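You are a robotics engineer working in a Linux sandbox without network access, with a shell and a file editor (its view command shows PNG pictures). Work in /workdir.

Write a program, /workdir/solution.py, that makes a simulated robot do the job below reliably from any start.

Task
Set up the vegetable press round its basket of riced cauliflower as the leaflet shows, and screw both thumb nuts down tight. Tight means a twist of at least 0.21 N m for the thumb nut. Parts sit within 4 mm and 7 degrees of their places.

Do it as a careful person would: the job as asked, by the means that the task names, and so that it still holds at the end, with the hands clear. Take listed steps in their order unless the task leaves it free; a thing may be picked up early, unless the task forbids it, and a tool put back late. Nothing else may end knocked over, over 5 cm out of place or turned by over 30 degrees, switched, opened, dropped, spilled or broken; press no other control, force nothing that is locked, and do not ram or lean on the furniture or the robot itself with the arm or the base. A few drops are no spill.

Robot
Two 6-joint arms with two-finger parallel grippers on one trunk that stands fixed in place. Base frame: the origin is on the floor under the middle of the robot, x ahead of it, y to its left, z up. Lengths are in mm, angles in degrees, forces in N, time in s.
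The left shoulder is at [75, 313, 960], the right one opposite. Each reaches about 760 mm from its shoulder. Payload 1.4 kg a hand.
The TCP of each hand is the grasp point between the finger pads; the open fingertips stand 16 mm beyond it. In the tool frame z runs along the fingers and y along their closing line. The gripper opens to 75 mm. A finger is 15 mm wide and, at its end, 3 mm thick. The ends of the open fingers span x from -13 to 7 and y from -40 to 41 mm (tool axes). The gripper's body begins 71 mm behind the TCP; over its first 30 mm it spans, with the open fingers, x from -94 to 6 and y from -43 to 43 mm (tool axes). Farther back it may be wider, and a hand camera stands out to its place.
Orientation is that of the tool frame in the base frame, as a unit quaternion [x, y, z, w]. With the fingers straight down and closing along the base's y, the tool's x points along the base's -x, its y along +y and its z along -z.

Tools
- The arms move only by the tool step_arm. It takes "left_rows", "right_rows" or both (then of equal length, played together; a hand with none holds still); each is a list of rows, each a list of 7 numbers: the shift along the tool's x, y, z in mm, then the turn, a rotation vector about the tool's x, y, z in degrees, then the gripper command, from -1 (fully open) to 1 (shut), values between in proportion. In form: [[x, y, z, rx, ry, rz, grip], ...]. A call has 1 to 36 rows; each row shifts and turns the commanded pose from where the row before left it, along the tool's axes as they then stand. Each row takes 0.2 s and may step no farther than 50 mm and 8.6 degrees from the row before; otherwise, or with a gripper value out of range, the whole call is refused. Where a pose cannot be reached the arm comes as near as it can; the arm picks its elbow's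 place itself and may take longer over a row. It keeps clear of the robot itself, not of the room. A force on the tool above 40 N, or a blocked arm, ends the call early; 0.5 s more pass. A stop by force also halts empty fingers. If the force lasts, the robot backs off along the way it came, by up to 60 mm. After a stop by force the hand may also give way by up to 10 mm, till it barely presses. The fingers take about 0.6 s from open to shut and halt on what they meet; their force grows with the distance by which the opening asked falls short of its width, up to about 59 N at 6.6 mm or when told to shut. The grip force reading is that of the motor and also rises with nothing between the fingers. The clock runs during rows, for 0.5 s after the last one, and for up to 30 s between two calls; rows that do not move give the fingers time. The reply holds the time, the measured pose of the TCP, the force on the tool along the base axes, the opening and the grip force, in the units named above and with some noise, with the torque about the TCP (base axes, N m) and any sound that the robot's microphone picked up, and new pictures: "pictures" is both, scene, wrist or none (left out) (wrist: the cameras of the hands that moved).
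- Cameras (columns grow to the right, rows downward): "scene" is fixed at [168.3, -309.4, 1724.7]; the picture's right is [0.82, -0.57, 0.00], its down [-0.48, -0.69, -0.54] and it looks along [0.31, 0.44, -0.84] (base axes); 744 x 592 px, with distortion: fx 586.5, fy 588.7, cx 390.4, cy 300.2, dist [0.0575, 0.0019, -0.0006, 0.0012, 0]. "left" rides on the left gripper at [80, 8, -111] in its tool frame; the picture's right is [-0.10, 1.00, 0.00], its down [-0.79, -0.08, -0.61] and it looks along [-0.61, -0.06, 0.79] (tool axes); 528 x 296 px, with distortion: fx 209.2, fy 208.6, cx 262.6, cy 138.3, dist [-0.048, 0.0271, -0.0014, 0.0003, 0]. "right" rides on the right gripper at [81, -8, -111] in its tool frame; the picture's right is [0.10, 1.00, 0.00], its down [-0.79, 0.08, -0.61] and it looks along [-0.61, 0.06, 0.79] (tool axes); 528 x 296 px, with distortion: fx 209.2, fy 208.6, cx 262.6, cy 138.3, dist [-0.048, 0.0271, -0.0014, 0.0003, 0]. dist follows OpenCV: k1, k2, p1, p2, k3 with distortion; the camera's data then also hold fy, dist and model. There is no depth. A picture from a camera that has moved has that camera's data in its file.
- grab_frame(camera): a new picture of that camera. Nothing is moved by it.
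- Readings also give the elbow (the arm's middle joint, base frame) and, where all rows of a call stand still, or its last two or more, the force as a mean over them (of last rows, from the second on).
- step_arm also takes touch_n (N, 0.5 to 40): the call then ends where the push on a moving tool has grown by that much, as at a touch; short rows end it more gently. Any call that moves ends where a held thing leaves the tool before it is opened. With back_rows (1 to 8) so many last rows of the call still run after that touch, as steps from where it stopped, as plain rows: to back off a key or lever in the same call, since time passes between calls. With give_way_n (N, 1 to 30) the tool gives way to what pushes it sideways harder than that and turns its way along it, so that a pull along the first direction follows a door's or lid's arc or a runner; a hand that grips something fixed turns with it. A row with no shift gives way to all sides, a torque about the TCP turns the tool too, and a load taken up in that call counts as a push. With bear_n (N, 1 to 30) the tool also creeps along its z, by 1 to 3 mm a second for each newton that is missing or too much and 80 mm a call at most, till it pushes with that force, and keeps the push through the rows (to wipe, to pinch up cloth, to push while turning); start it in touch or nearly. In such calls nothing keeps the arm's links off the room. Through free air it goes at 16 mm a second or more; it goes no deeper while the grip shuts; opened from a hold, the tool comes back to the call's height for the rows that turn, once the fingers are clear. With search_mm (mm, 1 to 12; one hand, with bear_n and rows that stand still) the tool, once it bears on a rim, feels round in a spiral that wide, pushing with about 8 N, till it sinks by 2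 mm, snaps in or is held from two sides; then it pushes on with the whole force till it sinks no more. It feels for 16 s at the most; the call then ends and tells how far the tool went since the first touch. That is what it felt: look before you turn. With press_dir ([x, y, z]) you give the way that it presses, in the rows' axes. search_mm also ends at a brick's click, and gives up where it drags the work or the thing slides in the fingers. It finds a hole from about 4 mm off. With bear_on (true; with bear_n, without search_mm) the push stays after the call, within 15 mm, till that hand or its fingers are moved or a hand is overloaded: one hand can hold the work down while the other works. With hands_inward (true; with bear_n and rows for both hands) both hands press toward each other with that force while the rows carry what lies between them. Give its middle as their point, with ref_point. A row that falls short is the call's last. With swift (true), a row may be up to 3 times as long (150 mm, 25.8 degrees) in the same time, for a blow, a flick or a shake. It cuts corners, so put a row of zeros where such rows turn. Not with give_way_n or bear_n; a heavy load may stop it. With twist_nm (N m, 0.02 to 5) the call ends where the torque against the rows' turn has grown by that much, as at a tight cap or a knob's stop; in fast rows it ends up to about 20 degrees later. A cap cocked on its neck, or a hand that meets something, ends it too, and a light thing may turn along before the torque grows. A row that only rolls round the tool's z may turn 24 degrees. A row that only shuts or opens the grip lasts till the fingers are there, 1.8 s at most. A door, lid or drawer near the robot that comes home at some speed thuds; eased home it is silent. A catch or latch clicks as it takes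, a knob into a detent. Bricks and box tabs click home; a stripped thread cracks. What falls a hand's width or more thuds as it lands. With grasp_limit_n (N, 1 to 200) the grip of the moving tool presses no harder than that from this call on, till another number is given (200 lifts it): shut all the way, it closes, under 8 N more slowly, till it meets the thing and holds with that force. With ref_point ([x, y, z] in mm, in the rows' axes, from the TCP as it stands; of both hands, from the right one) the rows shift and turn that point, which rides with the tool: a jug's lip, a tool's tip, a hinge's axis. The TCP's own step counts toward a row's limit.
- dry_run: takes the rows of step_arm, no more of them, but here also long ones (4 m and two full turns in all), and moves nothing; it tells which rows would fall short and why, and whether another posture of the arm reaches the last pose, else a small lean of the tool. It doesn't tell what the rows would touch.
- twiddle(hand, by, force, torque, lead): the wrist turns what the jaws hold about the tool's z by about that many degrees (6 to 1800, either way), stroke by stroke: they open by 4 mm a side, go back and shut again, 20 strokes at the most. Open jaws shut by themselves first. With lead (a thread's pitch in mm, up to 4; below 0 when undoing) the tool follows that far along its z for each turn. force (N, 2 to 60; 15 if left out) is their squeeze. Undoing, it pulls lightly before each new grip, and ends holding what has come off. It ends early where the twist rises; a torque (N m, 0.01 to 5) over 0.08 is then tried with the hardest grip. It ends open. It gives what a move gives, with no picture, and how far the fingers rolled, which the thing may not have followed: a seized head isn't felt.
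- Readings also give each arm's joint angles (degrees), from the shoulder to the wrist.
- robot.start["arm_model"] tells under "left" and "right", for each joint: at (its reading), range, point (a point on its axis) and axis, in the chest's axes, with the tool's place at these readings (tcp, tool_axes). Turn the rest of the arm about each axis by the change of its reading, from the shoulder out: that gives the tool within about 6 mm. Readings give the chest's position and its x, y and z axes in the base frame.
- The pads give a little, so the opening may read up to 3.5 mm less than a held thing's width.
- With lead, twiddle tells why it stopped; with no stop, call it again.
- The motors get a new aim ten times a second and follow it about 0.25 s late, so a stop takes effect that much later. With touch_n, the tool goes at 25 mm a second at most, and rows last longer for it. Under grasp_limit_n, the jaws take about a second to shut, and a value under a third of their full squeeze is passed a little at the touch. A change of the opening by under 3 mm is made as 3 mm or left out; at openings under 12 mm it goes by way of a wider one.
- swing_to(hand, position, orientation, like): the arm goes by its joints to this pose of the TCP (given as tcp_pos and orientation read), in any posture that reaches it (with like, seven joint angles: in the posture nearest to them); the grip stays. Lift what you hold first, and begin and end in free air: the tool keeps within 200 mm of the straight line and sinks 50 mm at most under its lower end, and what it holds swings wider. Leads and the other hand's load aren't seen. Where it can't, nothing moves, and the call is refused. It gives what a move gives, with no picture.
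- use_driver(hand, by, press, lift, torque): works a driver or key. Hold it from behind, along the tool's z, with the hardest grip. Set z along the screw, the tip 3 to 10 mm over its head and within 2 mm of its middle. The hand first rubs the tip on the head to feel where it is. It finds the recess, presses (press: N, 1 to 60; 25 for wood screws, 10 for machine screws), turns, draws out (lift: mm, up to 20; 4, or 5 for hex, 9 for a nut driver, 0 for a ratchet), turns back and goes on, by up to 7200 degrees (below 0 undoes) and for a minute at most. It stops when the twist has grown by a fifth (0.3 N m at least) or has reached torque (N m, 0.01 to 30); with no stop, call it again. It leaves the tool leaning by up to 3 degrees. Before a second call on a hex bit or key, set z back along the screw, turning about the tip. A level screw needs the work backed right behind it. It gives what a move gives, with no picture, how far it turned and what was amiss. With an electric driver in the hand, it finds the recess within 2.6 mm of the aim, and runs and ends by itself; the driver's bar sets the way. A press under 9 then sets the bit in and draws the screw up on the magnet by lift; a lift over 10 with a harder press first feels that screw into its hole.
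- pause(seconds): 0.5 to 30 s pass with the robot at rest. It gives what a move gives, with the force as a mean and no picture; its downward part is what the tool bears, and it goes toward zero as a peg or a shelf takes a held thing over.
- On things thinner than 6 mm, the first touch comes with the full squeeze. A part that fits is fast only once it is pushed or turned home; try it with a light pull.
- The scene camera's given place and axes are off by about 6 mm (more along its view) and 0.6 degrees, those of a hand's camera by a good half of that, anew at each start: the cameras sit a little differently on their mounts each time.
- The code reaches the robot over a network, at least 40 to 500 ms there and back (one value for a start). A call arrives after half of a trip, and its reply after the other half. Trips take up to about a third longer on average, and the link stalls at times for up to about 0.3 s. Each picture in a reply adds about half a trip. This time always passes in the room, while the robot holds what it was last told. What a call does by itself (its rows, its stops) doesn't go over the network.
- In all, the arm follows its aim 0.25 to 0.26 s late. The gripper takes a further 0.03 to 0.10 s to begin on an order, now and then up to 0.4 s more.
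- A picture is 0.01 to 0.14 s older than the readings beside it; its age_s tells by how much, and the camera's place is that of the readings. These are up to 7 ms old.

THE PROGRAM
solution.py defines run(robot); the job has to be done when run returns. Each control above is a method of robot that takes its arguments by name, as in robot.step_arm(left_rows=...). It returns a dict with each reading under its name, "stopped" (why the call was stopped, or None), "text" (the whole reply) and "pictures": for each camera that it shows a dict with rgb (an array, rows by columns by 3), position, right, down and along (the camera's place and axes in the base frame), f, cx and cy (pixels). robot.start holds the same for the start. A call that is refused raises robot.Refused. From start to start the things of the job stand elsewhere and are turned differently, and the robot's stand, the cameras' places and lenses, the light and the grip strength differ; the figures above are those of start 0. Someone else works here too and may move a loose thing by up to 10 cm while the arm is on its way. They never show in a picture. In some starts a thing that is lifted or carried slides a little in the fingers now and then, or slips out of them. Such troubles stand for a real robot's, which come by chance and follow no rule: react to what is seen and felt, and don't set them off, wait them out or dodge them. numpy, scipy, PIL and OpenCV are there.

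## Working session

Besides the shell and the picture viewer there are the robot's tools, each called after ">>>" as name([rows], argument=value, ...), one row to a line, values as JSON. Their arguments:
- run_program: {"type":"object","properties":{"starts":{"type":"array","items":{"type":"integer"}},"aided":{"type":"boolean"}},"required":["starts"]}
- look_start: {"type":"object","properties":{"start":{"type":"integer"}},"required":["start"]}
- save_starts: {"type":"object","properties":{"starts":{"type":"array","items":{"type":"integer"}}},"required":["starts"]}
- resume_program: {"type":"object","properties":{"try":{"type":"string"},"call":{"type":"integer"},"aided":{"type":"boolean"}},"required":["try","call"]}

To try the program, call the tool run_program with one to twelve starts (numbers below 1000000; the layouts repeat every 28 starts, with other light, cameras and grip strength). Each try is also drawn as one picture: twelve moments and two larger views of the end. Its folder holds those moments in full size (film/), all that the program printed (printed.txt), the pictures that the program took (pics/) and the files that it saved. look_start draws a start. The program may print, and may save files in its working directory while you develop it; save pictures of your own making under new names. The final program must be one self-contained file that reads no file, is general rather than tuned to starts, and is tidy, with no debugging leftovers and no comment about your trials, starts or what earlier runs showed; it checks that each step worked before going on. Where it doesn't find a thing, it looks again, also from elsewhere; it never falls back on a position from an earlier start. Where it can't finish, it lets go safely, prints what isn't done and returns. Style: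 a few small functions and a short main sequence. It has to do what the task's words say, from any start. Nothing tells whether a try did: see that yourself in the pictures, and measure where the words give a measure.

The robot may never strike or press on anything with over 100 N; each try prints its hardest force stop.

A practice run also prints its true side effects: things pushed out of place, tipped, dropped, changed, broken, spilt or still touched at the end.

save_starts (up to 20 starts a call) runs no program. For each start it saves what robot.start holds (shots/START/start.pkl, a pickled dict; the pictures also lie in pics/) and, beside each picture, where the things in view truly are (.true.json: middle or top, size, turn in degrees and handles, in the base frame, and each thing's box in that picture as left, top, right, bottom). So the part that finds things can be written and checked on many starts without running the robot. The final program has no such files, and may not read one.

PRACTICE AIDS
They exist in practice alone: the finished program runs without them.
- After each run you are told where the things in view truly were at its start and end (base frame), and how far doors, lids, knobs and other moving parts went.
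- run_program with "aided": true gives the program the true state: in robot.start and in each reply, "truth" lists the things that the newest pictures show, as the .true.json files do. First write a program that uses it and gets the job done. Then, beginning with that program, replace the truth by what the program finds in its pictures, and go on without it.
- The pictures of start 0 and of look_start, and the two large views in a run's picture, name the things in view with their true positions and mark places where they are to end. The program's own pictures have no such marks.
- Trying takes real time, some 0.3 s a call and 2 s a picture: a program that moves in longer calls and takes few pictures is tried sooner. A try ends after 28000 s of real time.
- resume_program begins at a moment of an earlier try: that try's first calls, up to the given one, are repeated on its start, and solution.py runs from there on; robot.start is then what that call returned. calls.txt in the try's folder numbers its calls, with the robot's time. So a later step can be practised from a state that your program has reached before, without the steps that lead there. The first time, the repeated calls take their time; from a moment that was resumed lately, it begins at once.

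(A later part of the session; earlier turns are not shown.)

```bash
cd /workdir && cat src/b_arm.py
```

```text
# ---------------------------------------------------------------- the arms

UPPER, FORE, BEND, WRIST, HAND, ASIDE = 264, 252.3, 13.75, 73.8, 166.2, 43.9
LIMITS = np.array([[-148, 173], [-88, 118], [32, 165], [-88, 88], [2, 178], [-118, 118]])
LINK_WEIGHTS = [(11.8, 0, 132), (8.8, 0, 126), (7.8, 0, 50), (7.8, -35, -95)]  # N, at this x and z
SOFTNESS, SLACK = np.array([0, .06, .02, .5, .9, 0]), np.array([.11, .3, .04, .04, .1, 0])  # per N m; either way
FRICTION = np.array([.17, .5, .5, .33, .3, .35])  # how far each joint trails its command
OPEN = 75
# Sections of a finger in tool axes: z, thickness, x of its back edge. Its front edge is straight.
BLADE = np.array([[15.8, 2.4, -4.7], [8, 3.9, -12.2], [0, 5.3, -18.7], [-10, 7, -25], [-20, 11, -31.5],
                  [-30, 15.2, -38], [-40, 19.4, -46], [-56, 24, -93]])
FRONT = 6.6
PAD = frame(1, 0, 12)
# Balls (x, y, z, radius) that cover the upper arm, the forearm, the wrist and the hand.
LINK_BALLS = [
    [[0, 0, z, 55] for z in (130, 200, 264)],
    [[0, 0, z, 50] for z in (70, 130, 190, 252)],
    [[0, 0, 74, 45], [-40, 0, 74, 42], [-72, 0, 74, 42]],
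    [[x, y, -84, 22] for x in (-80, -56, -32, -8) for y in (-30, 0, 30)] + [[-44, 0, z, 38] for z in (-115, -145)]
    + [[x, 0, -120, 13] for x in (0, 15, 30, 45, 60, 72)] + [[91, y, -124, 23] for y in (-6, 6)],
]


def links(side, joints):
    """Poses of the upper arm, the forearm, the wrist and the tool."""
    swing, shoulder, elbow, bend, tip, roll = np.moveaxis(joints, -1, 0)
    upper = frame(60, side * 300, 960, yaw=-side * swing) @ frame(20, pitch=shoulder)
    fore = upper @ frame(z=UPPER, pitch=elbow - BEND)
    wrist = fore @ frame(z=FORE, pitch=bend + BEND)
    hand = wrist @ frame(z=WRIST, roll=side * (90 - tip)) @ frame(yaw=-side * roll)
    return upper, fore, wrist, hand @ frame(ASIDE, 0, HAND)


def solve_joints(side, tool):
    """Joint angles for a tool pose."""
    wrist = (tool @ [-ASIDE, 0, -HAND, 1])[..., :3] - [60, side * 300, 960]
    axes = frame(yaw=-heading(wrist)) @ tool
    pitch = np.arctan2(axes[..., 0, 2], axes[..., 2, 2]) % (2 * np.pi)
    out = np.hypot(wrist[..., 0], wrist[..., 1]) - 20 - WRIST * np.sin(pitch)
    up = wrist[..., 2] - WRIST * np.cos(pitch)
    elbow = np.arccos(np.clip((out ** 2 + up ** 2 - UPPER ** 2 - FORE ** 2) / (2 * UPPER * FORE), -1, 1))
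    shoulder = np.arctan2(out, up) - np.arctan2(FORE * np.sin(elbow), UPPER + FORE * np.cos(elbow))
    angles = [-side * np.radians(heading(wrist)), shoulder, elbow, pitch - shoulder - elbow,
              side * np.arcsin(np.clip(axes[..., 1, 2], -1, 1)), -side * np.arctan2(axes[..., 1, 0], axes[..., 1, 1])]
    return np.degrees(np.stack(angles, -1)) + [0, 0, BEND, -BEND, 90, 0]


def finger_balls(width):
    balls = []
    for z, thickness, back in BLADE:
        radius = thickness / 2
        for x in np.linspace(FRONT - radius, back + radius, int((FRONT - back) / (4 + radius)) + 1):
            balls += [[x, side * (width / 2 + radius), min(z, BLADE[0, 0] - radius), radius * 1.15] for side in (1, -1)]
    return np.array(balls)


def camera_pose(picture):
    return rigid(Rotation.from_matrix(np.c_[picture['right'], picture['down'], picture['along']]).as_matrix(), picture['position'])


def sag(side, joints):
    """How far the arm's weight turns each joint beyond its reading."""
    frames = links(side, joints[..., None, :] + np.eye(7, 6))
    energy = sum(weight * (pose @ [x, 0, z, 1])[..., 2] for pose, (weight, x, z) in zip(frames, LINK_WEIGHTS))
    torque = np.degrees(energy[..., 6:] - energy[..., :6]) / 1000
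    return torque * SOFTNESS + np.tanh(torque * 20) * SLACK


class Arm:
    """One arm: where its tool truly is, where it can go, and how it gets there."""

    def __init__(self, robot, name):
        self.robot, self.name, self.side = robot, name, 1 if name == 'left' else -1
        self.reply, self.opening, self.root = robot.start, OPEN, frame(60, self.side * 300, 960)
        self.read_mount = inv(self.read_pose) @ camera_pose(robot.start['pictures'][name])
        self.errors = np.zeros(18)  # of the joints' zeros, the root's pose and the camera's mount
        self.lag, self.aim = np.zeros(6), self.motors
        self.load = self.hold = self.other = None

    def reading(self, key):
        return np.array(self.reply[f'{self.name}_{key}'])

    @property
    def read_pose(self):
        return rigid(Rotation.from_quat(self.reading('orientation')).as_matrix(), self.reading('tcp_pos'))

    @property
    def width(self):
        return float(self.reading('width'))

    @property
    def motors(self):
        return solve_joints(self.side, self.read_pose)

    @property
    def joints(self):
        return self.motors + sag(self.side, self.motors) + self.lag

    @property
    def pose(self):
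        return self.tool_pose(self.joints)

    @property
    def mount(self):
        return stepped(self.read_mount, self.errors[..., 12:])

    @property
    def root_error(self):
        return stepped(self.root, self.errors[..., 6:12]) @ inv(self.root)

    def tool_pose(self, joints):
        return self.root_error @ links(self.side, joints + self.errors[..., :6])[-1]

    def read_joints(self, poses):
        return solve_joints(self.side, inv(self.root_error) @ poses) - self.errors[:6]

    def spare(self, poses):
        """Degrees left to the nearest joint limit; below 0 the pose is out of reach."""
        joints = self.read_joints(poses)
        return np.minimum(joints - LIMITS[:, 0], LIMITS[:, 1] - joints).min(-1)

    def balls(self, poses, width):
        """Middles and radii of the balls that cover the arm at these tool poses."""
        frames = links(self.side, solve_joints(self.side, poses))[:3] + (poses, poses)
        groups = [np.array(group) for group in LINK_BALLS] + [finger_balls(width)]
        middles = [carry(pose, group[:, :3]) for pose, group in zip(frames, groups)]
        return np.concatenate(middles, -2), np.vstack(groups)[:, 3]

    def distance(self, points):
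        middles, radii = self.balls(self.pose, self.width)
        return (cdist(points.reshape(-1, 3), middles) - radii).min(1).reshape(points.shape[:-1]) - 15

    def gaps(self, poses, obstacles, width, load=None):
        """At each pose, the room left to the joints, round the arm, and round the fingers with the points of their load."""
        gaps = np.repeat(6 * self.spare(poses)[..., None], 3, -1)
        within = gaps[..., 0] > -6
        if within.any():
            middles, radii = self.balls(poses[within], width)
            if load is not None:
                middles = np.concatenate([middles, carry(poses[within], load)], 1)
                radii = np.r_[radii, np.zeros(len(load))]
            room = np.min([middles[..., 2] - TABLE] + [obstacle.distance(middles) for obstacle in obstacles], 0) - radii
            gaps[within, 1:] = np.minimum.reduceat(room, [0, sum(map(len, LINK_BALLS))], 1)
        return gaps

    def route(self, goal, obstacles, count=500):
        """Poses to pass through on a free way to the goal; what is held stays as upright as it is."""
        ends, rng = np.array([self.pose, goal]), np.random.default_rng(0)
        load = carry(self.hold, self.load.skin()) if self.load else None
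        end_gaps = self.gaps(ends, obstacles, self.width, load)

        def advance(a, b):
            """A free pose on the line from a to b, and whether it is b."""
            poses = line(a, b, 10, 3)
            from_ends = cdist(poses[:, :3, 3], ends[:, :3, 3])[..., None]
            wanted = np.minimum(end_gaps - 2 + from_ends / 6, 16).min(1).clip(-5, None)
            free = (self.gaps(poses, obstacles, self.width, load) >= wanted).all(1)
            return poses[-1 if free.all() else int(.7 * free.argmin())], free.all()

        # Two trees of ways grow from both ends towards ever wider detours until they meet.
        scale = np.linspace(0, 1, count) ** .3
        detours = stepped(ends[0], rng.uniform(-.5, 1.5, (count, 1)).clip(0, 1) * step_between(*ends))
        detours = detours if self.load else detours @ frame(pitch=scale * rng.normal(0, 30, count))
        detours[:, :3, :3] = (frame(yaw=scale * rng.normal(0, 35, count)) @ detours)[:, :3, :3]
        detours[:, :3, 3] += scale[:, None] * rng.normal([-50, 0, 150], [130, 130, 130], (count, 3))
        trees = [[[end]] for end in ends]
        for detour in detours[self.spare(detours) > 0]:
            met = True
            for tree in trees:
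                way = tree[norm(step_between(np.array([way[-1] for way in tree]), detour) * [1, 1, 1, 3, 3, 3], axis=1).argmin()]
                stop, arrived = advance(way[-1], detour)
                tree.append(way + [stop])
                met &= arrived
            if met:
                way, stops = trees[0][-1] + trees[1][-1][-2::-1], []
                while len(way) > 1:
                    way = way[next((k for k in range(len(way) - 1, 1, -1) if advance(way[0], way[k])[1]), 1):]
                    stops.append(way[0])
                return stops
        raise Failed(f'no free way for the {self.name} arm')

    def play(self, steps, **options):
        """Runs rows of shifts and turns at the present opening; returns why they stopped early, if they did."""
        rows = [[*map(float, step), 1 - 2 * float(self.opening) / OPEN] for step in steps]
        for first in range(0, len(rows), 36):
            before = self.joints[0]
            self.reply = self.robot.step_arm(**{f'{self.name}_rows': rows[first:first + 36]}, **options)
            self.lag[0] = np.clip(self.lag[0] + before - self.joints[0], -SLACK[0], SLACK[0])
            if self.reply['stopped']:
                return self.reply['stopped']

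    def follow(self, stops, pace=40, **options):
        """Moves in straight lines through the stops, each joint's command leading by its friction."""
        poses = [self.pose]
        for stop in stops:
            poses += list(line(poses[-1], stop, pace, 7)[1:])
        joints, lead, aims = self.read_joints(np.array(poses)), 0, [links(self.side, self.aim)[-1]]
        for change, motors in zip(np.diff(joints, axis=0), joints[1:] - sag(self.side, joints[1:]) - self.lag):
            lead = np.clip(lead + 2 * change, -FRICTION, FRICTION)
            aims += list(line(aims[-1], links(self.side, motors + lead)[-1], 49, 8.5)[1:])
        stopped = self.play(step_between(np.array(aims[:-1]), np.array(aims[1:])), **options)
        self.aim = self.motors if stopped else np.clip(motors + lead, self.motors - FRICTION, self.motors + FRICTION)
        return stopped

    def settle(self, goal, within=1.2):
        """Repeats a move until the tool is that near to the goal."""
        for _ in range(8):
            miss = step_between(self.pose, goal)
            if norm(miss[:3]) < within and norm(miss[3:]) < within:
                break
            self.follow([goal])

    def travel(self, goal, obstacles):
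        if self.follow(self.route(goal, obstacles)):
            raise Failed(f'the {self.name} arm met something')

    def set_opening(self, opening, **options):
        self.opening = opening
        self.play(np.zeros((1, 6)), **options)

    def look(self):
        self.play(np.zeros((1, 6)), pictures='wrist')
        return View(self, self.reply['pictures'][self.name])
```

```bash
cd /workdir && cat src/c_sight.py
```

```text
# ---------------------------------------------------------------- matching shapes to pictures

def hidden(shape, points, eye):
    """Which points the solids hide from the eye, all in the shape's frame."""
    rays = eye - points + 1e-6
    covered = np.zeros(points.shape[:-1], bool)

    def between(axis, low, high):
        a, b = (low + .15 - points[..., axis]) / rays[..., axis], (high - .15 - points[..., axis]) / rays[..., axis]
        return np.minimum(a, b), np.maximum(a, b)

    def within(x, radius):
        start, square = points[..., :2] - [x, 0], (rays[..., :2] ** 2).sum(-1)
        middle = -(start * rays[..., :2]).sum(-1) / square
        half = np.sqrt(np.maximum(middle ** 2 - ((start ** 2).sum(-1) - radius ** 2) / square, 0))
        return middle - half, middle + half

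    for solid in shape:
        if isinstance(solid, Box):
            spans, bore = [between(0, -solid.half_x, solid.half_x), between(1, -solid.half_y, solid.half_y)], (9, 9)
        else:
            spans, bore = [within(solid.x, solid.radius - .15)], within(solid.x, solid.bore + .15)
        enter, leave = np.swapaxes(spans + [between(2, solid.low, solid.high)], 0, 1)
        enter, leave = enter.max(0).clip(0), leave.min(0).clip(None, 1)
        covered |= (leave > enter) & ((bore[0] > enter) | (bore[1] < leave))
    return covered


def straight(a, b, spacing):
    """Points along an edge, each followed by the edge's direction."""
    a, b = np.array(a, float), np.array(b, float)
    count = 1 + int(norm(b - a) / spacing)
    return np.c_[a + np.outer((np.arange(count) + .5) / count, b - a), np.tile((b - a) / norm(b - a), (count, 1))]


def circle(x, radius, z, spacing):
    around = np.linspace(0, 2 * np.pi, max(10, int(2 * np.pi * radius / spacing)), False)
    cos, sin = np.cos(around), np.sin(around)
    return np.stack([x + radius * cos, radius * sin, 0 * cos + z, -sin, cos, 0 * cos], 1)


def outline(shape, eye, spacing):
    """The edges of a shape that the eye can see."""
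    edges = []
    for solid in shape:
        levels = solid.low, solid.high
        if isinstance(solid, Box):
            posts = np.array([[1, 1], [-1, 1], [-1, -1], [1, -1]]) * solid[:2]
            edges += [straight([*a, z], [*b, z], spacing) for a, b in zip(posts, np.roll(posts, 1, 0)) for z in levels]
        else:
            towards = eye[:2] - [solid.x, 0]
            sides = np.radians(heading(towards)) + np.array([1, -1]) * np.arccos(min(1, solid.radius / norm(towards)))
            posts = np.c_[solid.x + solid.radius * np.cos(sides), solid.radius * np.sin(sides)]
            edges += [circle(solid.x, radius, z, spacing) for radius in (solid.radius, solid.bore) if radius for z in levels]
        edges += [straight([*post, solid.low], [*post, solid.high], spacing) for post in posts]
    edges = np.vstack(edges)
    return edges[~hidden(shape, edges[:, :3], eye)]


def finger_outline(width):
    edges = []
    for side in (1, -1):
        outer = [[FRONT, side * (width / 2 + thickness), z] for z, thickness, _ in BLADE[:-1]]
        inner = [[back, side * width / 2, z] for z, _, back in BLADE[:-1]]
        chain = outer[::-1] + [[FRONT, side * width / 2, BLADE[0, 0]]] + inner
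        edges += [straight(a, b, 2) for a, b in zip(chain, chain[1:])]
    return np.vstack(edges)


def sample(image, pixels, method=cv2.INTER_LINEAR):
    grid = pixels.reshape(-1, pixels.shape[-2], 2).astype(np.float32)
    values = [cv2.remap(image, part, None, method) for part in np.array_split(grid, 1 + len(grid) // 30000)]
    return np.concatenate(values).reshape(pixels.shape[:-1] + image.shape[2:])


class View:
    """A picture from a hand's camera, with the arm's readings at that moment."""

    def __init__(self, arm, picture):
        self.arm, self.picture, self.width = arm, picture, arm.width
        self.joints, self.error, self.other_arm = arm.joints, np.zeros(6), arm.other.balls(arm.other.pose, arm.other.width)
        self.lab = cv2.cvtColor(picture['rgb'][:204].astype(np.float32) / 255, cv2.COLOR_RGB2Lab)
        self.mask_fingers()
        smooth = cv2.GaussianBlur(self.lab * np.float32([1, 1.5, 1.5]), (0, 0), .7) / 32
        dx, dy = cv2.Scharr(smooth, -1, 1, 0), cv2.Scharr(smooth, -1, 0, 1)
        xx, xy, yy = (dx * dx).sum(-1), 2 * (dx * dy).sum(-1), (dy * dy).sum(-1)
        peak = cv2.dilate(xx + yy, np.ones((5, 5))) + 3 * np.median(xx + yy) + 2
        self.tensor, self.field, self.fields = np.dstack([xx, xy, yy]), np.dstack([(xx - yy) / peak, xy / peak]), {}

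    def mask_fingers(self):
        self.clear = np.zeros(self.lab.shape[:2], np.uint8)
        self.clear[2:-2, 2:-2] = 1
        for side in (1, -1):
            hull = np.array([[x, side * (self.width / 2 + y), z + 2] for z, thickness, back in BLADE
                             for x in (FRONT + 1, back) for y in (-2, thickness + 3)])
            cv2.fillConvexPoly(self.clear, cv2.convexHull(self.project(carry(inv(self.arm.mount), hull)).astype(np.int32)), 0)

    @property
    def camera(self):
        return stepped(self.arm.tool_pose(self.joints) @ self.arm.mount, self.error)

    def project(self, points):
        """Pixels of points that are given in the camera's frame."""
        lens = self.picture
        k1, k2, p1, p2 = lens['dist'][:4]
        depth = points[..., 2].clip(5)
        x, y = points[..., 0] / depth, points[..., 1] / depth
        square = x * x + y * y
        scale = 1 + square * (k1 + k2 * square) + 2 * (p1 * y + p2 * x)
        return np.stack([lens['f'] * (x * scale + p2 * square) + lens['cx'], lens['fy'] * (y * scale + p1 * square) + lens['cy']], -1)

    def trace(self, pose, edges):
        """Pixels and normals of the edges of something at that pose in the camera's frame."""
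        pixels = self.project(carry(pose, edges[:, :3]))
        along = self.project(carry(pose, edges[:, :3] + edges[:, 3:] / 2)) - pixels + 1e-9
        return pixels, along[..., ::-1] * [1, -1] / norm(along, axis=-1, keepdims=True)

    def support(self, pose, edges, blur):
        """How plainly the picture shows each edge, give or take the blur: 1 at best, 0 by chance."""
        if blur not in self.fields:
            self.fields = {blur: cv2.GaussianBlur(self.field, (0, 0), blur) * np.hypot(1, blur / .9, dtype=np.float32)}
        pixels, normals = self.trace(pose.astype(np.float32), edges.astype(np.float32))
        field, x, y = sample(self.fields[blur], pixels), normals[..., 0], normals[..., 1]
        return (field[..., 0] * (x * x - y * y) + field[..., 1] * 2 * x * y).clip(-.5, 1)

    def nearest_edges(self, pixels, normals, reach):
        """How far along each normal the likeliest edge lies, and how much to trust it."""
        shifts, (x, y) = np.arange(-reach - 1, reach + 1.1, .25), normals.T
        tensors = sample(self.tensor, pixels[:, None] + shifts[:, None] * normals[:, None])
        profile = np.sqrt(abs((tensors * np.c_[x * x, x * y, y * y][:, None]).sum(-1)))
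        profile = cv2.GaussianBlur(profile, (9, 1), 1.6)
        before, here, after = profile[:, :-2], profile[:, 1:-1], profile[:, 2:]
        merit = (here > before) * (here >= after) * here / (here + 4) * np.exp(-1.4 * (shifts[1:-1] / reach) ** 2)
        best = np.arange(len(pixels)), merit.argmax(1)
        before, here, after = before[best], here[best], after[best]
        fraction = ((before - after) / (before - 2 * here + after - 1e-6)).clip(-1, 1)
        return shifts[best[1] + 1] + fraction / 8, (merit[best] > 0) * here ** 2 / (here ** 2 + 9)

    def shows(self, points, things):
        """Which points lie in the picture, hidden neither by an arm nor by one of the things."""
        camera, (middles, radii) = self.camera, self.other_arm
        rays, middles = carry(inv(camera), points), carry(inv(camera), middles)
        share = (rays @ middles.T / (rays ** 2).sum(1, keepdims=True)).clip(0, 1)
        shown = (norm(share[..., None] * rays[:, None] - middles, axis=-1) > radii + 2.5).all(1)
        for thing in things:
            shown &= ~hidden(thing.shape, carry(inv(thing.pose), points), (inv(thing.pose) @ camera)[:3, 3])
        return shown & (sample(self.clear, self.project(rays)) > 0)

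    def edges(self, thing, things=(), coarse=1):
        """The edges of a thing that are in sight among the other things."""
        edges = outline(thing.shape, (inv(thing.pose) @ self.camera)[:3, 3], coarse * (1 + thing.radius / 30))
        return edges[self.shows(carry(thing.pose, edges[:, :3]), [other for other in things if other is not thing])]


def climb(score, middle, spread, blurs, count=300):
    """Random search for the values with the best score, which narrows as the blur shrinks."""
    rng, scatter = np.random.default_rng(0), np.diag(np.square(spread))
    for blur in blurs:
        trials = rng.multivariate_normal(middle, scatter, count)
        best = trials[np.argsort(-score(trials, blur))[:count // 15]]
        middle, scatter = best.mean(0), .75 * (best - middle).T @ (best - middle) / len(best) + .15 * scatter
    return middle


def fit(sightings, poses_for, values, spread, reaches):
    """Adjusts values until the sighted edges lie on edges of the pictures.

    A sighting is a view and the edges of something in it; poses_for(values) gives each sighting's pose
    in its camera's frame. The spread tells how far from zero each value may be expected.
    """
    values, prior = np.array(values, float), np.diag(np.asarray(spread, float) ** -2)
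    for reach in reaches:
        poses = poses_for(values)
        slopes = np.stack([step_between(poses, poses_for(values + nudge)) * 100 for nudge in np.eye(len(values)) / 100], -1)
        rows = [np.zeros((0, len(values) + 2))]
        for (view, edges), pose, slope in zip(sightings, poses, slopes):
            if len(edges):
                pixels, normals = view.trace(pose, edges)
                moved = view.project(carry(stepped(pose, np.eye(6) / 100), edges[:, :3])) - pixels
                rows.append(np.column_stack([(100 * moved * normals).sum(-1).T @ slope, *view.nearest_edges(pixels, normals, reach)]))
        rows, change = np.vstack(rows), 0 * values
        effect, misses, trust = rows[:, :-2], rows[:, -2], rows[:, -1]
        for _ in range(5):
            weighted = effect.T * trust / (1 + ((misses - effect @ change) / (.3 * reach)) ** 2)
            change = np.linalg.solve(weighted @ effect + prior, weighted @ misses - prior @ values)
        values += change
    return values


def matcher(views, thing, things=(), coarse=2):
    """A function that tells how well the views bear out the thing at poses near its own."""
    sightings = [(view, inv(view.camera), view.edges(thing, things, coarse)) for view in views]
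    count = 8 + sum(len(edges) for *_, edges in sightings)
    return lambda poses, blur: sum((view.support(seen @ poses, edges, blur).sum(-1) for view, seen, edges in sightings if len(edges)),
                                   np.zeros(poses.shape[:-2])) / count


VIEW_SPREAD = np.array([.8, .8, .8, .15, .15, .15])


def refine(views, thing, things, spread, blurs):
    """Moves the thing, within about the spread, to where the views show it; returns how well they do."""
    match, rough = matcher(views, thing, things), Thing(thing.name, thing.pose)
    nudge = climb(lambda nudges, blur: match(rough.nudged(nudges), blur) - .004 * ((nudges / spread) ** 2).sum(1), np.zeros(6), spread, blurs)
    thing.pose, cameras = rough.nudged(nudge), np.array([view.camera for view in views])
    values = fit([(view, view.edges(thing, things)) for view in views],
                 lambda values: inv(stepped(cameras, values[6:].reshape(-1, 6))) @ rough.nudged(values[:6]),
                 np.r_[nudge, np.zeros(6 * len(views))], np.r_[spread, np.tile(VIEW_SPREAD, len(views) - 1), VIEW_SPREAD / 4], (2, 1.5, 1.5, 1))
    thing.pose = rough.nudged(values[:6])
    return matcher(views, thing, things)(thing.pose, 1)


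def colours(views, points):
    """Lightness, a and b of the points in each view, and whether that view shows them."""
    pixels = [view.project(carry(inv(view.camera), points)) for view in views]
    lab = np.array([sample(view.lab, spots) for view, spots in zip(views, pixels)])
    return *np.moveaxis(lab, -1, 0), np.array([sample(view.clear, spots) for view, spots in zip(views, pixels)])


def table_grid(spacing, height):
    x, y = np.mgrid[100:860:spacing, -720:760:spacing]
    return np.dstack([x, y, 0 * x + height]).astype(float)


def coloured_slab(views, name, has_colour, yaws):
    """The rough pose of the slab whose top best covers a patch of its colour."""
    slab = SHAPES[name][0]
    grid = table_grid(8, TABLE + slab.high)
    _, a, b, shown = colours(views, grid)
    votes = (shown * (has_colour(grid, a, b) - .3)).sum(0) / (shown.sum(0) + .5)
    around = np.dstack([*np.mgrid[-240:241:8, -240:241:8], np.zeros((61, 61))])
    masks = [(abs(carry(frame(yaw=-yaw), around)[..., :2]) < slab[:2]).all(-1) for yaw in yaws]
    scores = np.array([cv2.filter2D(votes, -1, mask / mask.sum(), borderType=cv2.BORDER_CONSTANT) for mask in masks])
    if scores.max() < .08:
        raise Failed(f'the {name} is not to be seen')
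    turn, row, column = np.unravel_index(scores.argmax(), scores.shape)
    return Thing(name, frame(*grid[row, column, :2], TABLE, yaw=yaws[turn]))


# ---------------------------------------------------------------- calibration

ERROR_SPREAD = np.array([.7, 1, 1, 2.5, 2.5, 2, 10, 5, 3, .5, 1, .01, 3, 3, 5, .25, .25, .25])


def slid(pose, values):
    """The pose, slid and turned on the table."""
    return frame(*pose[:3, 3]) @ frame(values[..., 0], values[..., 1], yaw=values[..., 2]) @ frame(*-pose[:3, 3]) @ pose


def slide_into_place(views, thing, spread, blurs, things=()):
    """Slides the thing on the table to where the views show it; returns how well they do."""
    match = matcher(views, thing, things, 3)
    thing.pose = slid(thing.pose, climb(lambda slides, blur: match(slid(thing.pose, slides), blur), np.zeros(3), spread, blurs))
    return match(thing.pose, 1)


def calibrate_mount(arm, views):
    """Finds where the camera sits from where the fingers appear."""
    shifts = np.stack(combos(np.arange(-10, 11), np.arange(-10, 11), np.arange(-15, 16, 3), 0, 0, 0), 1)
    tools = inv(stepped(arm.read_mount, shifts))
    scores = sum(view.support(tools, finger_outline(view.width)[::3], 1).mean(1) for view in views)
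    arm.errors[12:] = shifts[scores.argmax()]
    for view in views:
        view.mask_fingers()


def calibrate_roughly(arm, views, base):
    """Searches for the arm's errors and the base's pose that explain the views; returns that pose."""
    mount, edges = arm.errors[12:], [outline(base.shape, (inv(base.pose) @ view.camera)[:3, 3], 25) for view in views]

    def score(trials, blur):
        arm.errors = np.c_[trials[:, :6], np.zeros((len(trials), 6)), np.tile(mount, (len(trials), 1))]
        poses = slid(base.pose, trials[:, 6:])
        return np.mean([view.support(inv(view.camera) @ poses, some, blur).mean(1) for view, some in zip(views, edges)], 0)

    best = climb(score, np.zeros(9), np.r_[ERROR_SPREAD[:6], 15, 15, 5], np.repeat([9, 6, 4, 3, 2, 1], 4), 900)
    arm.errors = np.r_[best[:6], np.zeros(6), mount]
    return slid(base.pose, best[6:])


def calibrate(arms, views, landmarks, things, reaches):
    """Fits the arms' errors and the landmarks' places on the table to all the views."""
    starts = [landmark.pose for landmark in landmarks]
    views = [view for arm in arms for view in views if view.arm is arm]

    def poses_for(values):
        cameras = []
        for arm, errors in zip(arms, values[:36].reshape(2, 18)):
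            arm.errors = errors.copy()
            cameras += list(inv(arm.tool_pose(np.array([view.joints for view in views if view.arm is arm])) @ arm.mount))
        for landmark, start, slide in zip(landmarks, starts, values[36:].reshape(-1, 3)):
            landmark.pose = slid(start, slide)
        tools = {arm: inv(arm.mount) for arm in arms}
        return np.concatenate([cameras @ landmark.pose for landmark in landmarks] + [[tools[view.arm] for view in views]])

    sightings = [(view, view.edges(landmark, things)) for landmark in landmarks for view in views]
    sightings += [(view, finger_outline(view.width)[::3]) for view in views]
    values = np.concatenate([arm.errors for arm in arms] + [np.zeros(3 * len(landmarks))])
    poses_for(fit(sightings, poses_for, values, np.r_[ERROR_SPREAD, ERROR_SPREAD, [50, 50, 20] * len(landmarks)] / 5, reaches))
```

```bash
cd /workdir && cat src/d_bench.py src/e_handling.py; for f in x7.py x9.py xdev.py rec.py mk.sh; do echo "#### $f"; cat $f; done
```

```text
# ---------------------------------------------------------------- the bench

# Poses of the left tool (x, y, yaw, tilt) high above everything; the right one's are their mirror images.
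LOOKOUTS = [(230, 200, 20, 18), (250, 170, -15, 18), (280, 200, -70, 24), (260, 260, -40, 17), (250, 300, 0, 16)]


def lookout(arm, x, y, yaw, tilt):
    return frame(x, arm.side * y, 1050, pitch=180 - tilt, yaw=arm.side * yaw)


class Bench:
    """The two arms and what they have found out about the things on the table."""

    def __init__(self, robot):
        self.arms = left, right = Arm(robot, 'left'), Arm(robot, 'right')
        left.other, right.other = right, left
        self.furniture = [Thing('stand', frame())]
        self.base, self.boards, self.loose, self.fitted = None, [], [], []
        self.rng = np.random.default_rng(0)

    @property
    def things(self):
        return [self.base] + self.boards + self.loose + self.fitted

    def obstacles(self, arm):
        return [thing for thing in self.furniture + self.things if thing is not arm.load] + [arm.other]

    def move(self, arm, goal):
        arm.travel(goal, self.obstacles(arm))

    def park(self, arm):
        goal = lookout(arm, *LOOKOUTS[-1])
        if norm(step_between(arm.pose, goal)) > 30:
            self.move(arm, goal)

    def watch(self, arm, target, distance, earlier=(), count=1200):
        """Moves the arm's camera to a clear view of the target that differs from the earlier views."""
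        draw, obstacles = self.rng.uniform, self.obstacles(arm)
        poses = frame(pitch=180 - draw(-10, 60, count), yaw=heading(target - arm.root[:3, 3]) + draw(-80, 80, count))
        poses = poses @ frame(roll=draw(-15, 15, count))
        farther = draw(0, 1, count) ** 2
        aims = arm.mount @ frame(roll=draw(10, 19, count) * 170 / distance, pitch=draw(-15, 15, count)) @ frame(z=distance * (1 + farther))
        poses[:, :3, 3] = target - (poses @ aims)[:, :3, 3]
        poses = poses[arm.gaps(poses, obstacles, arm.width).min(1) > 22]
        rays = (poses @ arm.mount)[:, :3, 3] - target
        lengths = norm(rays, axis=1)
        rays /= lengths[:, None]
        sight = target + rays[:, None] * np.arange(50, distance, 12)[:, None]
        merit = np.min([obstacle.distance(sight) for obstacle in obstacles], (0, 2)).clip(-15, 15) / 20 - lengths / distance
        merit += 2 * rays[:, 2].clip(0, .6) - norm(poses[:, :3, 3] - arm.pose[:3, 3], axis=1) / 1500
        for view in earlier:
            before = view.camera[:3, 3] - target
            merit += norm(np.cross(rays, before / norm(before)), axis=1) * 1.5 / len(earlier)
        for pose in poses[np.argsort(-merit)[:4]]:
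            try:
                self.move(arm, pose)
                return arm.look()
            except Failed:
                continue
        raise Failed(f'the {arm.name} hand finds no place to look from')

    def look_out(self):
        """Views of the whole table from high above."""
        views = []
        for arm in self.arms:
            arm.follow([frame(*arm.pose[:2, 3], 1050, pitch=155), lookout(arm, *LOOKOUTS[-1])])
        for arm in self.arms:
            for place in LOOKOUTS:
                arm.follow([lookout(arm, *place)])
                views.append(arm.look())
        return views

    def find_base(self, views):
        """Finds the red base, and from it how far the arms' readings are off."""
        self.base = coloured_slab(views, 'base', lambda grid, a, b: (a - .9 * b > 4) & (a > 10), np.arange(-90, 90, 4))
        poses = []
        for arm in self.arms:
            own = [view for view in views if view.arm is arm]
            calibrate_mount(arm, own)
            poses.append(calibrate_roughly(arm, own, self.base))
        self.base.pose = stepped(poses[0], step_between(*poses) / 2)
        for arm, pose in zip(self.arms, poses):
            arm.errors[6:12] = step_between(arm.root, self.base.pose @ inv(pose) @ arm.root)
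        calibrate(self.arms, views, [self.base], [], (3, 3, 2, 2, 1.5, 1.5))

    def find_furniture(self, views):
        """Finds the green boards on both sides, the leaflet behind the left one, and how far to the right the room may end."""
        for side in (1, -1):
            board = coloured_slab(views, 'board', lambda grid, a, b: (a < -1) & (a + .6 * b < 6) & (side * grid[..., 1] > side * self.base.pose[1, 3]),
                                  np.arange(-44, 45, 4))
            slide_into_place(views, board, [15, 15, 4], np.repeat([6, 4, 2, 1], 2))
            self.boards.append(board)
        leaflet = Thing('leaflet', self.boards[0].pose @ frame(195, pitch=31))
        slide_into_place(views, leaflet, [15, 25, 4], np.repeat([9, 6, 4, 2, 1], 2))
        self.furniture += [leaflet, Thing('wall', self.boards[1].pose @ frame(y=-390))]

    def survey(self):
        """Looks over the table, first from above and then from closer by; returns the views."""
        views = self.look_out()
        self.find_base(views)
        self.find_furniture(views)
        self.furniture.append(Thing('unseen parts', frame(600, 0, TABLE)))
        for arm, board in zip(self.arms, self.boards):
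            for count in range(4):
                views.append(self.watch(arm, self.base.pose[:3, 3] + [0, 0, 50], 290, views[-1 - count:]))
            for x, y in ((-130, -100), (30, -100), (170, -100), (130, 70), (-100, 70)):
                views.append(self.watch(arm, (board.pose @ [x, arm.side * y, 10, 1])[:3], 250, views[-1:]))
            self.park(arm)
        self.furniture.pop()
        for reaches in ((5, 4, 3, 3), (2, 2, 1.5, 1.5)):
            calibrate(self.arms, views, self.things, self.things, reaches)
        return views


# ---------------------------------------------------------------- taking and placing

# How thick a part is where it is gripped, how high, how deep the fingers reach beyond, and how far off its axis.
Grip = namedtuple('Grip', 'width height depth aside along', defaults=((0,), (0,)))
GRIPS = {
    'drip pan': Grip(3.5, 24, 12, (66.2, -66.2)),
    'drain grid': Grip(4.2, 24, 8, (48.1, -48.1)),
    'basket': Grip(3, 74, 16, (43.5, -43.5)),
    'press plate': Grip(21, 26, 6),
    'pusher block': Grip(42, 44, 8),
    'cross bar': Grip(36, 12, 4, along=(0, 20, -20)),
    'spring': Grip(17, 26, 6),
    'collar': Grip(22, 7.5, 0),
    'thumb nut': Grip(31, 17, 3),
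}
# Height of each part's foot above the table: where it first meets the press, and in its place.
SEATS = {'drip pan': (36, 30), 'drain grid': (54, 34), 'basket': (58, 40), 'press plate': (114, 90), 'pusher block': (124, 100),
         'cross bar': (235, 160), 'spring': (235, 178), 'collar': (235, 214), 'thumb nut': (235, 233)}
BACK_OFF = frame(z=-45)


def holds(name):
    """Poses of the part in the tool's frame in which it can be held, and their drawbacks."""
    grip = GRIPS[name]
    tilt, aside, along = combos(np.arange(-10, 111, 5), grip.aside, grip.along)
    tools = frame(along, aside, grip.height, pitch=202 - tilt) @ frame(z=grip.depth, pitch=-22) @ inv(PAD)
    return inv(tools), ((tilt - 22) / 70) ** 2 + abs(along) / 100


def spins(name):
    """Turns that leave the part looking the same."""
    return frame(yaw=np.arange(0, 360, 180 if name == 'cross bar' else 10))


def risks(arm, ways, obstacles, width):
    """How cramped the arm is along each way (the first axis runs along it); infinite where it cannot pass."""
    gaps = arm.gaps(ways, obstacles, width).min(0)
    return np.where((gaps > [6, 3, -1.5]).all(-1), np.exp(-gaps / [30, 12, 3]) @ [2, 2, .5], np.inf)


def taking(bench, arm, part, some_holds):
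    """For each hold, the best pose of the tool to take the part and its risk."""
    tools = part.pose @ spins(part.name) @ inv(some_holds)[:, None]
    risk = risks(arm, np.array([tools, tools @ BACK_OFF, frame(z=30) @ tools]), bench.obstacles(arm)[:-1], GRIPS[part.name].width + 20)
    return tools[np.arange(len(tools)), risk.argmin(1)], risk.min(1)


def placing(bench, arm, part, goal, rise, some_holds):
    """For each hold, the best pose of the tool to set the part down from that high over the goal, and its risk."""
    tools = goal @ spins(part.name) @ inv(some_holds)[:, None]
    ways = np.array([tools @ frame(z=-25)] + [frame(z=z) @ tools for z in np.linspace(0, rise, 3)])
    risk = risks(arm, ways, [thing for thing in bench.obstacles(arm)[:-1] if thing is not part], GRIPS[part.name].width + 8)
    return tools[np.arange(len(tools)), risk.argmin(1)], risk.min(1)
#### x7.py
def shot(r,tag,v,*things):
    r.note(shot=tag,call=v.call,items=[(t.name,inv(v.camera)@t.pose) for t in things])
_look=Arm.look
def look(a):
    v=_look(a);v.call=len(a.robot.log)-1;return v
Arm.look=look
def pick(b,part,goal):
    r=b.arms[0].robot;n=part.name;mouth,seat=SEATS[n];H,c=holds(n);res=[];low=max(seat,mouth-30)
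    for a in b.arms:
        T1,r1=taking(b,a,part,H);T2,r2=placing(b,a,part,frame(z=low-seat)@goal,mouth-low+12,H);k=(r1+r2+c).argmin();res.append(((r1+r2+c)[k],a.side,a,H[k],T1[k],T2[k]))
    risk,_,a,hold,T1,T2=min(res);b.park(a.other);a.set_opening(75)
    print('==',n,a.name,round(180-lean(hold)),round(risk,1));truth=part.middle
    V=[]
    for k in range(2): V.append(b.watch(a,part.middle,165+part.radius*.6,V))
    S=np.array([3,3,1.5,.5,.5,2 if n=='cross bar' else .01])
    m=refine(V,part,b.things,S,[4,3,2,2,1,1]);print('  seen',round(m,2),part.middle-truth)
    T1=taking(b,a,part,hold[None])[0][0];rel=inv(part.pose)@T1
    b.move(a,T1@BACK_OFF);V.append(a.look());m=refine(V,part,b.things,S,[2,1,1]);print('  hover',round(m,2),part.middle-truth)
    for v in V: shot(r,'pre',v,part)
    T1=part.pose@rel;a.set_opening(GRIPS[n].width+20);a.follow([T1@frame(z=-10)],pace=10);a.follow([T1],pace=4);c0=r.calls;a.settle(T1);say(a,f'  at{r.calls-c0} {step_between(T1,a.pose)[:3]}')
    a.set_opening(0);say(a,'  shut');a.load,a.hold=part,inv(a.pose)@part.pose;a.hold[1,3]=hold[1,3]
    p0=part.pose;a.follow([frame(z=40)@a.pose],pace=10);inhand(b,a,'lift')
    if a.width<GRIPS[n].width*.5:
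        print('LOST');b.lost=getattr(b,'lost',0)+1;assert b.lost<3;a.load=None;part.pose=p0;return pick(b,part,goal)
    return a,T2
def inhand(b,a,tag):
    part=a.load;v=a.look();part.pose=a.pose@a.hold;p0=part.nudged(np.zeros(6));mid=frame(z=part.height/2)
    s=1+part.radius/25;m=refine([v],part,b.things,np.array([s,s,s,3,3,2 if part.name=='cross bar' else .01]),[4,3,2,2,1,1]);a.hold=inv(a.pose)@part.pose
    print('  ',tag,round(m,2),step_between(p0@mid,part.pose@mid),a.width);shot(a.robot,tag,v,part,*([b.base]+b.fitted[-1:] if tag!='lift' else []));return v
def place(b,a,goal):
    r=a.robot;part=a.load;n=part.name;mouth,seat=SEATS[n];low=max(seat,mouth-30)
    T=placing(b,a,part,frame(z=low-seat)@goal,mouth-low+12,a.hold[None])[0][0];goal=frame(z=seat-low)@T@a.hold
    at=lambda z:frame(z=z-seat)@goal@inv(a.hold);foot=lambda:(a.pose@a.hold)[:3,3]-goal[:3,3]
    b.move(a,at(mouth+20));inhand(b,a,'over');a.follow([at(mouth+6)],pace=5);a.settle(at(mouth+6));inhand(b,a,'near')
    v=b.watch(a.other,part.pose[:3,3],170+part.radius*.6,[a.look()]);shot(r,'help',v,part,b.base,*b.fitted[-1:]);checkpoint(b,'over '+n)
    if n=='thumb nut': return
    a.follow([at(mouth-8)],pace=2,touch_n=6);say(a,f'  down {foot()}')
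    if foot()[2]>mouth-seat-3:
        a.play(np.zeros((3,6)),bear_n=6,search_mm=4,press_dir=list(map(float,-a.pose[2,:3])));a.aim=a.motors;say(a,f'  search {foot()}')
    for k in range(2):
        s=a.follow([at(low-7)],pace=4,touch_n=6);say(a,f'  seat {foot()}')
        if s: break
    if foot()[2]>mouth-seat-3: a.look();a.other.look();raise SystemExit
    part.pose=a.pose@a.hold
    for h in (a,a.other): shot(r,'seat',h.look(),part)
    a.set_opening(GRIPS[n].width+8);a.load=None;a.follow([a.pose@frame(z=-25),frame(z=30)@a.pose@frame(z=-25)],pace=10);a.set_opening(75)
    b.loose.remove(part);b.fitted.append(part);part.pose=goal;V=[a.look(),a.other.look()]
    m=refine(V,part,b.things,np.array([1,1,4,1,1,.01]),[4,3,2,2,1,1]);print('  end',round(m,2),step_between(goal,part.pose))
    for v in V: shot(r,'end',v,part)
    part.pose=goal
def main(r):
    b=resumed(r)
    if not b: b=Bench(r);b.survey();seed(b,which(b));checkpoint(b,'survey')
    for n,(mouth,seat) in SEATS.items():
        goals=sorted([b.base.pose@frame(x,0,seat) for x in ((95,-95) if n in('spring','collar','thumb nut') else (0,))],key=lambda g:-g[1,3])
        for goal in goals[sum(t.name==n for t in b.fitted):]:
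            a=next((a for a in b.arms if a.load),None) or pick(b,max([t for t in b.loose if t.name==n],key=lambda t:t.pose[1,3]),goal)[0]
            place(b,a,goal)
            if n==LAST: return
#### x9.py
def about(p,ang): return frame(*p)@frame(yaw=ang)@frame(*-p)
def main(r):
    b=resumed(r);a=b.arms[0];nut=a.load;rod=(b.base.pose@[95,0,235,1])[:3];down=lambda:list(map(float,-a.pose[2,:3]))
    foot=lambda:((a.pose@a.hold)[:3,3]-rod).round(1)
    b.park(a.other);T=a.pose;ang=np.arange(-150,151,5);G=a.gaps(about(rod,ang)@frame(z=-8)@T,b.obstacles(a),42);ok=ang[(G>[25,12,0]).all(1)];lo,hi=ok.min(),ok.max();print(lo,hi,len(ok))
    T0=frame(*(rod-(T@a.hold)[:3,3]))@T
    a.follow([frame(z=12)@T0]+list(frame(z=12)@about(rod,np.arange(7,hi,7))@T0));A=about(rod,hi)@T0;a.settle(frame(z=5)@A,.8);say(a,f'{foot()}')
    a.follow([frame(z=-10)@A],pace=2,touch_n=4);say(a,f'touch {foot()}');shot(r,'n',a.look(),nut)
    a.play(np.zeros((3,6)),bear_n=5,search_mm=3,press_dir=down());a.aim=a.motors;say(a,f'search {foot()}');shot(r,'n',a.look(),nut)
    n=int((hi-lo)/8)
    for k in range(6):
        P=a.pose;c=(P@a.hold)[:3,3];s=step_between(P,about(c,-8)@P)
        a.play([s]*n,bear_n=5,press_dir=down());a.aim=a.motors;say(a,f'turn {foot()}');shot(r,'n',a.look(),nut)
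        Q=a.pose
        a.follow([frame(z=8)@Q],pace=3);say(a,f'  pull {foot()}');shot(r,'n',a.look(),nut)
        if a.pose[2,3]>Q[2,3]+3: a.follow([Q],pace=2)
        a.set_opening(44);a.settle(Q);shot(r,'n',a.look(),nut);c=(Q@a.hold)[:3,3]
        a.follow(list(about(c,np.linspace(0,8*n,n+3)[1:])@Q));a.settle(about(c,8*n)@Q);a.set_opening(0);say(a,f'  shut {foot()}')
    checkpoint(b,'six')
#### xdev.py
import pickle, time
np.set_printoptions(suppress=True,linewidth=200,precision=2)
NAMES={'press base':'base','press basket':'basket','spring collar':'collar','parts board':'board','press leaflet':'leaflet'}
def true_things(lst):
    out=[]
    for t in lst:
        n=NAMES.get(t['name'],t['name'])
        T=frame(*t['centre'],yaw=t['yaw'],pitch=t['tilt'])@frame(z=-t['size'][2]/2)
        if n=='board': T=T@frame(yaw=90)
        if n=='leaflet': T=frame(*t['centre'][:2],740,yaw=t['yaw']+90)@frame(-95,pitch=31)
        if n in('base','board'): T[2,3]=740
        elif t['tilt']==0: T[2,3]=t['foot_top_z'][0]
        th=Thing(n,T);th.raw=t;out.append(th)
    return out
def layout(i):
    import json
    T={}
    for c in ('scene','left','right'):
        for t in json.load(open(f'/workdir/shots/{i%28}/pics/000_{c}.true.json'))['things']: T[(t['name'],tuple(t['centre']))]=t
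    return true_things(T.values())
def say(a,t=''):
    o=a.reply
    print(f'[{a.robot.calls}]',t,a.name[0],a.pose[:3,3].round(1),o[a.name+'_wrist_force'],o[a.name+'_wrist_torque'],o[a.name+'_width'],o[a.name+'_gripper_force'],(o['stopped'] or '').split(':')[-1][:40],[l for l in o['text'].split('\n') if l and not l.startswith(('left','right','chest','time','stop'))] or '')
def run(robot):
    r=Rec(robot)
    try: main(r)
    finally: r.save()
def which(r):
    return min(range(28),key=lambda i:norm(layout(i)[0].pose[:2,3]-r.base.pose[:2,3])+sum(min(norm(t.pose[:2,3]-b.pose[:2,3]) for b in r.boards) for t in layout(i) if t.name=='board'))
def seed(b,n):
    L=layout(n);B=min([L[0].pose,L[0].pose@frame(yaw=180)],key=lambda P:norm(P-b.base.pose));b.truth_frame=M=frame(*(b.base.pose-B)[:3,3])
    b.loose=[Thing(t.name,M@t.pose) for t in L if t.name in GRIPS];print('shift',M[:2,3],heading(b.base.pose[:3,0])-heading(B[:3,0]))
def checkpoint(b,tag):
    r=b.arms[0].robot;keep=[a.reply for a in b.arms]
    for a in b.arms: a.robot=None;a.reply={k:v for k,v in a.reply.items() if k!='pictures'}
    things=lambda L:[(t.name,t.pose) for t in L]
    S=dict(calls=r.calls,arms=[{k:v for k,v in a.__dict__.items() if k not in('other','load','robot')} for a in b.arms],loads=[b.loose.index(a.load) if a.load else None for a in b.arms],base=b.base.pose,**{k:things(getattr(b,k)) for k in('furniture','boards','loose','fitted')})
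    for a,k in zip(b.arms,keep): a.robot=r;a.reply=k
    os.makedirs('ck',exist_ok=True);pickle.dump(S,open(f'ck/{r.calls}.pkl','wb'));print('CK',r.calls,tag)
def restore(r,path):
    S=pickle.load(open(path,'rb'));b=Bench.__new__(Bench);b.arms=(Arm.__new__(Arm),Arm.__new__(Arm));b.rng=np.random.default_rng(0);b.base=Thing('base',S['base'])
    for k in('furniture','boards','loose','fitted'): setattr(b,k,[Thing(*t) for t in S[k]])
    for a,o,d,l in zip(b.arms,b.arms[::-1],S['arms'],S['loads']): a.__dict__.update(d,robot=r,other=o,load=None if l is None else b.loose[l])
    if r is not None: r.calls=S['calls']
    return b
def resumed(r):
    """the checkpoint whose readings are those of robot.start"""
    import glob
    if r.start['time']<5: return None
    def d(p):
        o=max((a['reply'] for a in pickle.load(open(p,'rb'))['arms']),key=lambda o:o['time'])
        return sum(norm(np.subtract(o[h+'_tcp_pos'],r.start[h+'_tcp_pos'])) for h in('left','right'))+abs(o['time']-r.start['time'])/5
    p=min(glob.glob('/workdir/runs/*/ck/*.pkl'),key=d);print('resumed',p[14:],round(d(p),1));return restore(r,p)
#### rec.py
import pickle, time as _time, cv2 as _cv2
LIMIT=1500
class Rec:
    def __init__(s, robot):
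        s.r=robot; s.start=robot.start; s.Refused=robot.Refused; s.log=[('start',{},s._pack(robot.start),_time.time())]; s.calls=0
    def _pack(s,o):
        if not isinstance(o,dict): return o
        o=dict(o)
        if o.get('pictures'):
            o['pictures']={c:{**p,'rgb':_cv2.imencode('.png',p['rgb'])[1]} for c,p in o['pictures'].items()}
        return o
    def __getattr__(s,n):
        f=getattr(s.r,n)
        def g(**k):
            if s.calls>LIMIT: raise SystemExit('LIMIT')
            o=f(**k); s.calls+=1; s.log.append((n,k,s._pack(o),_time.time())); return o
        return g
    def note(s,**k): s.log.append(('note',k,{},_time.time()))
    def save(s): pickle.dump(s.log,open('log.pkl','wb'))
#### mk.sh
#!/bin/bash
( echo 'import os; os.environ["OMP_NUM_THREADS"]=os.environ["OPENBLAS_NUM_THREADS"]="1"'; cat src/*.py rec.py xdev.py "$@" ) > solution.py
```

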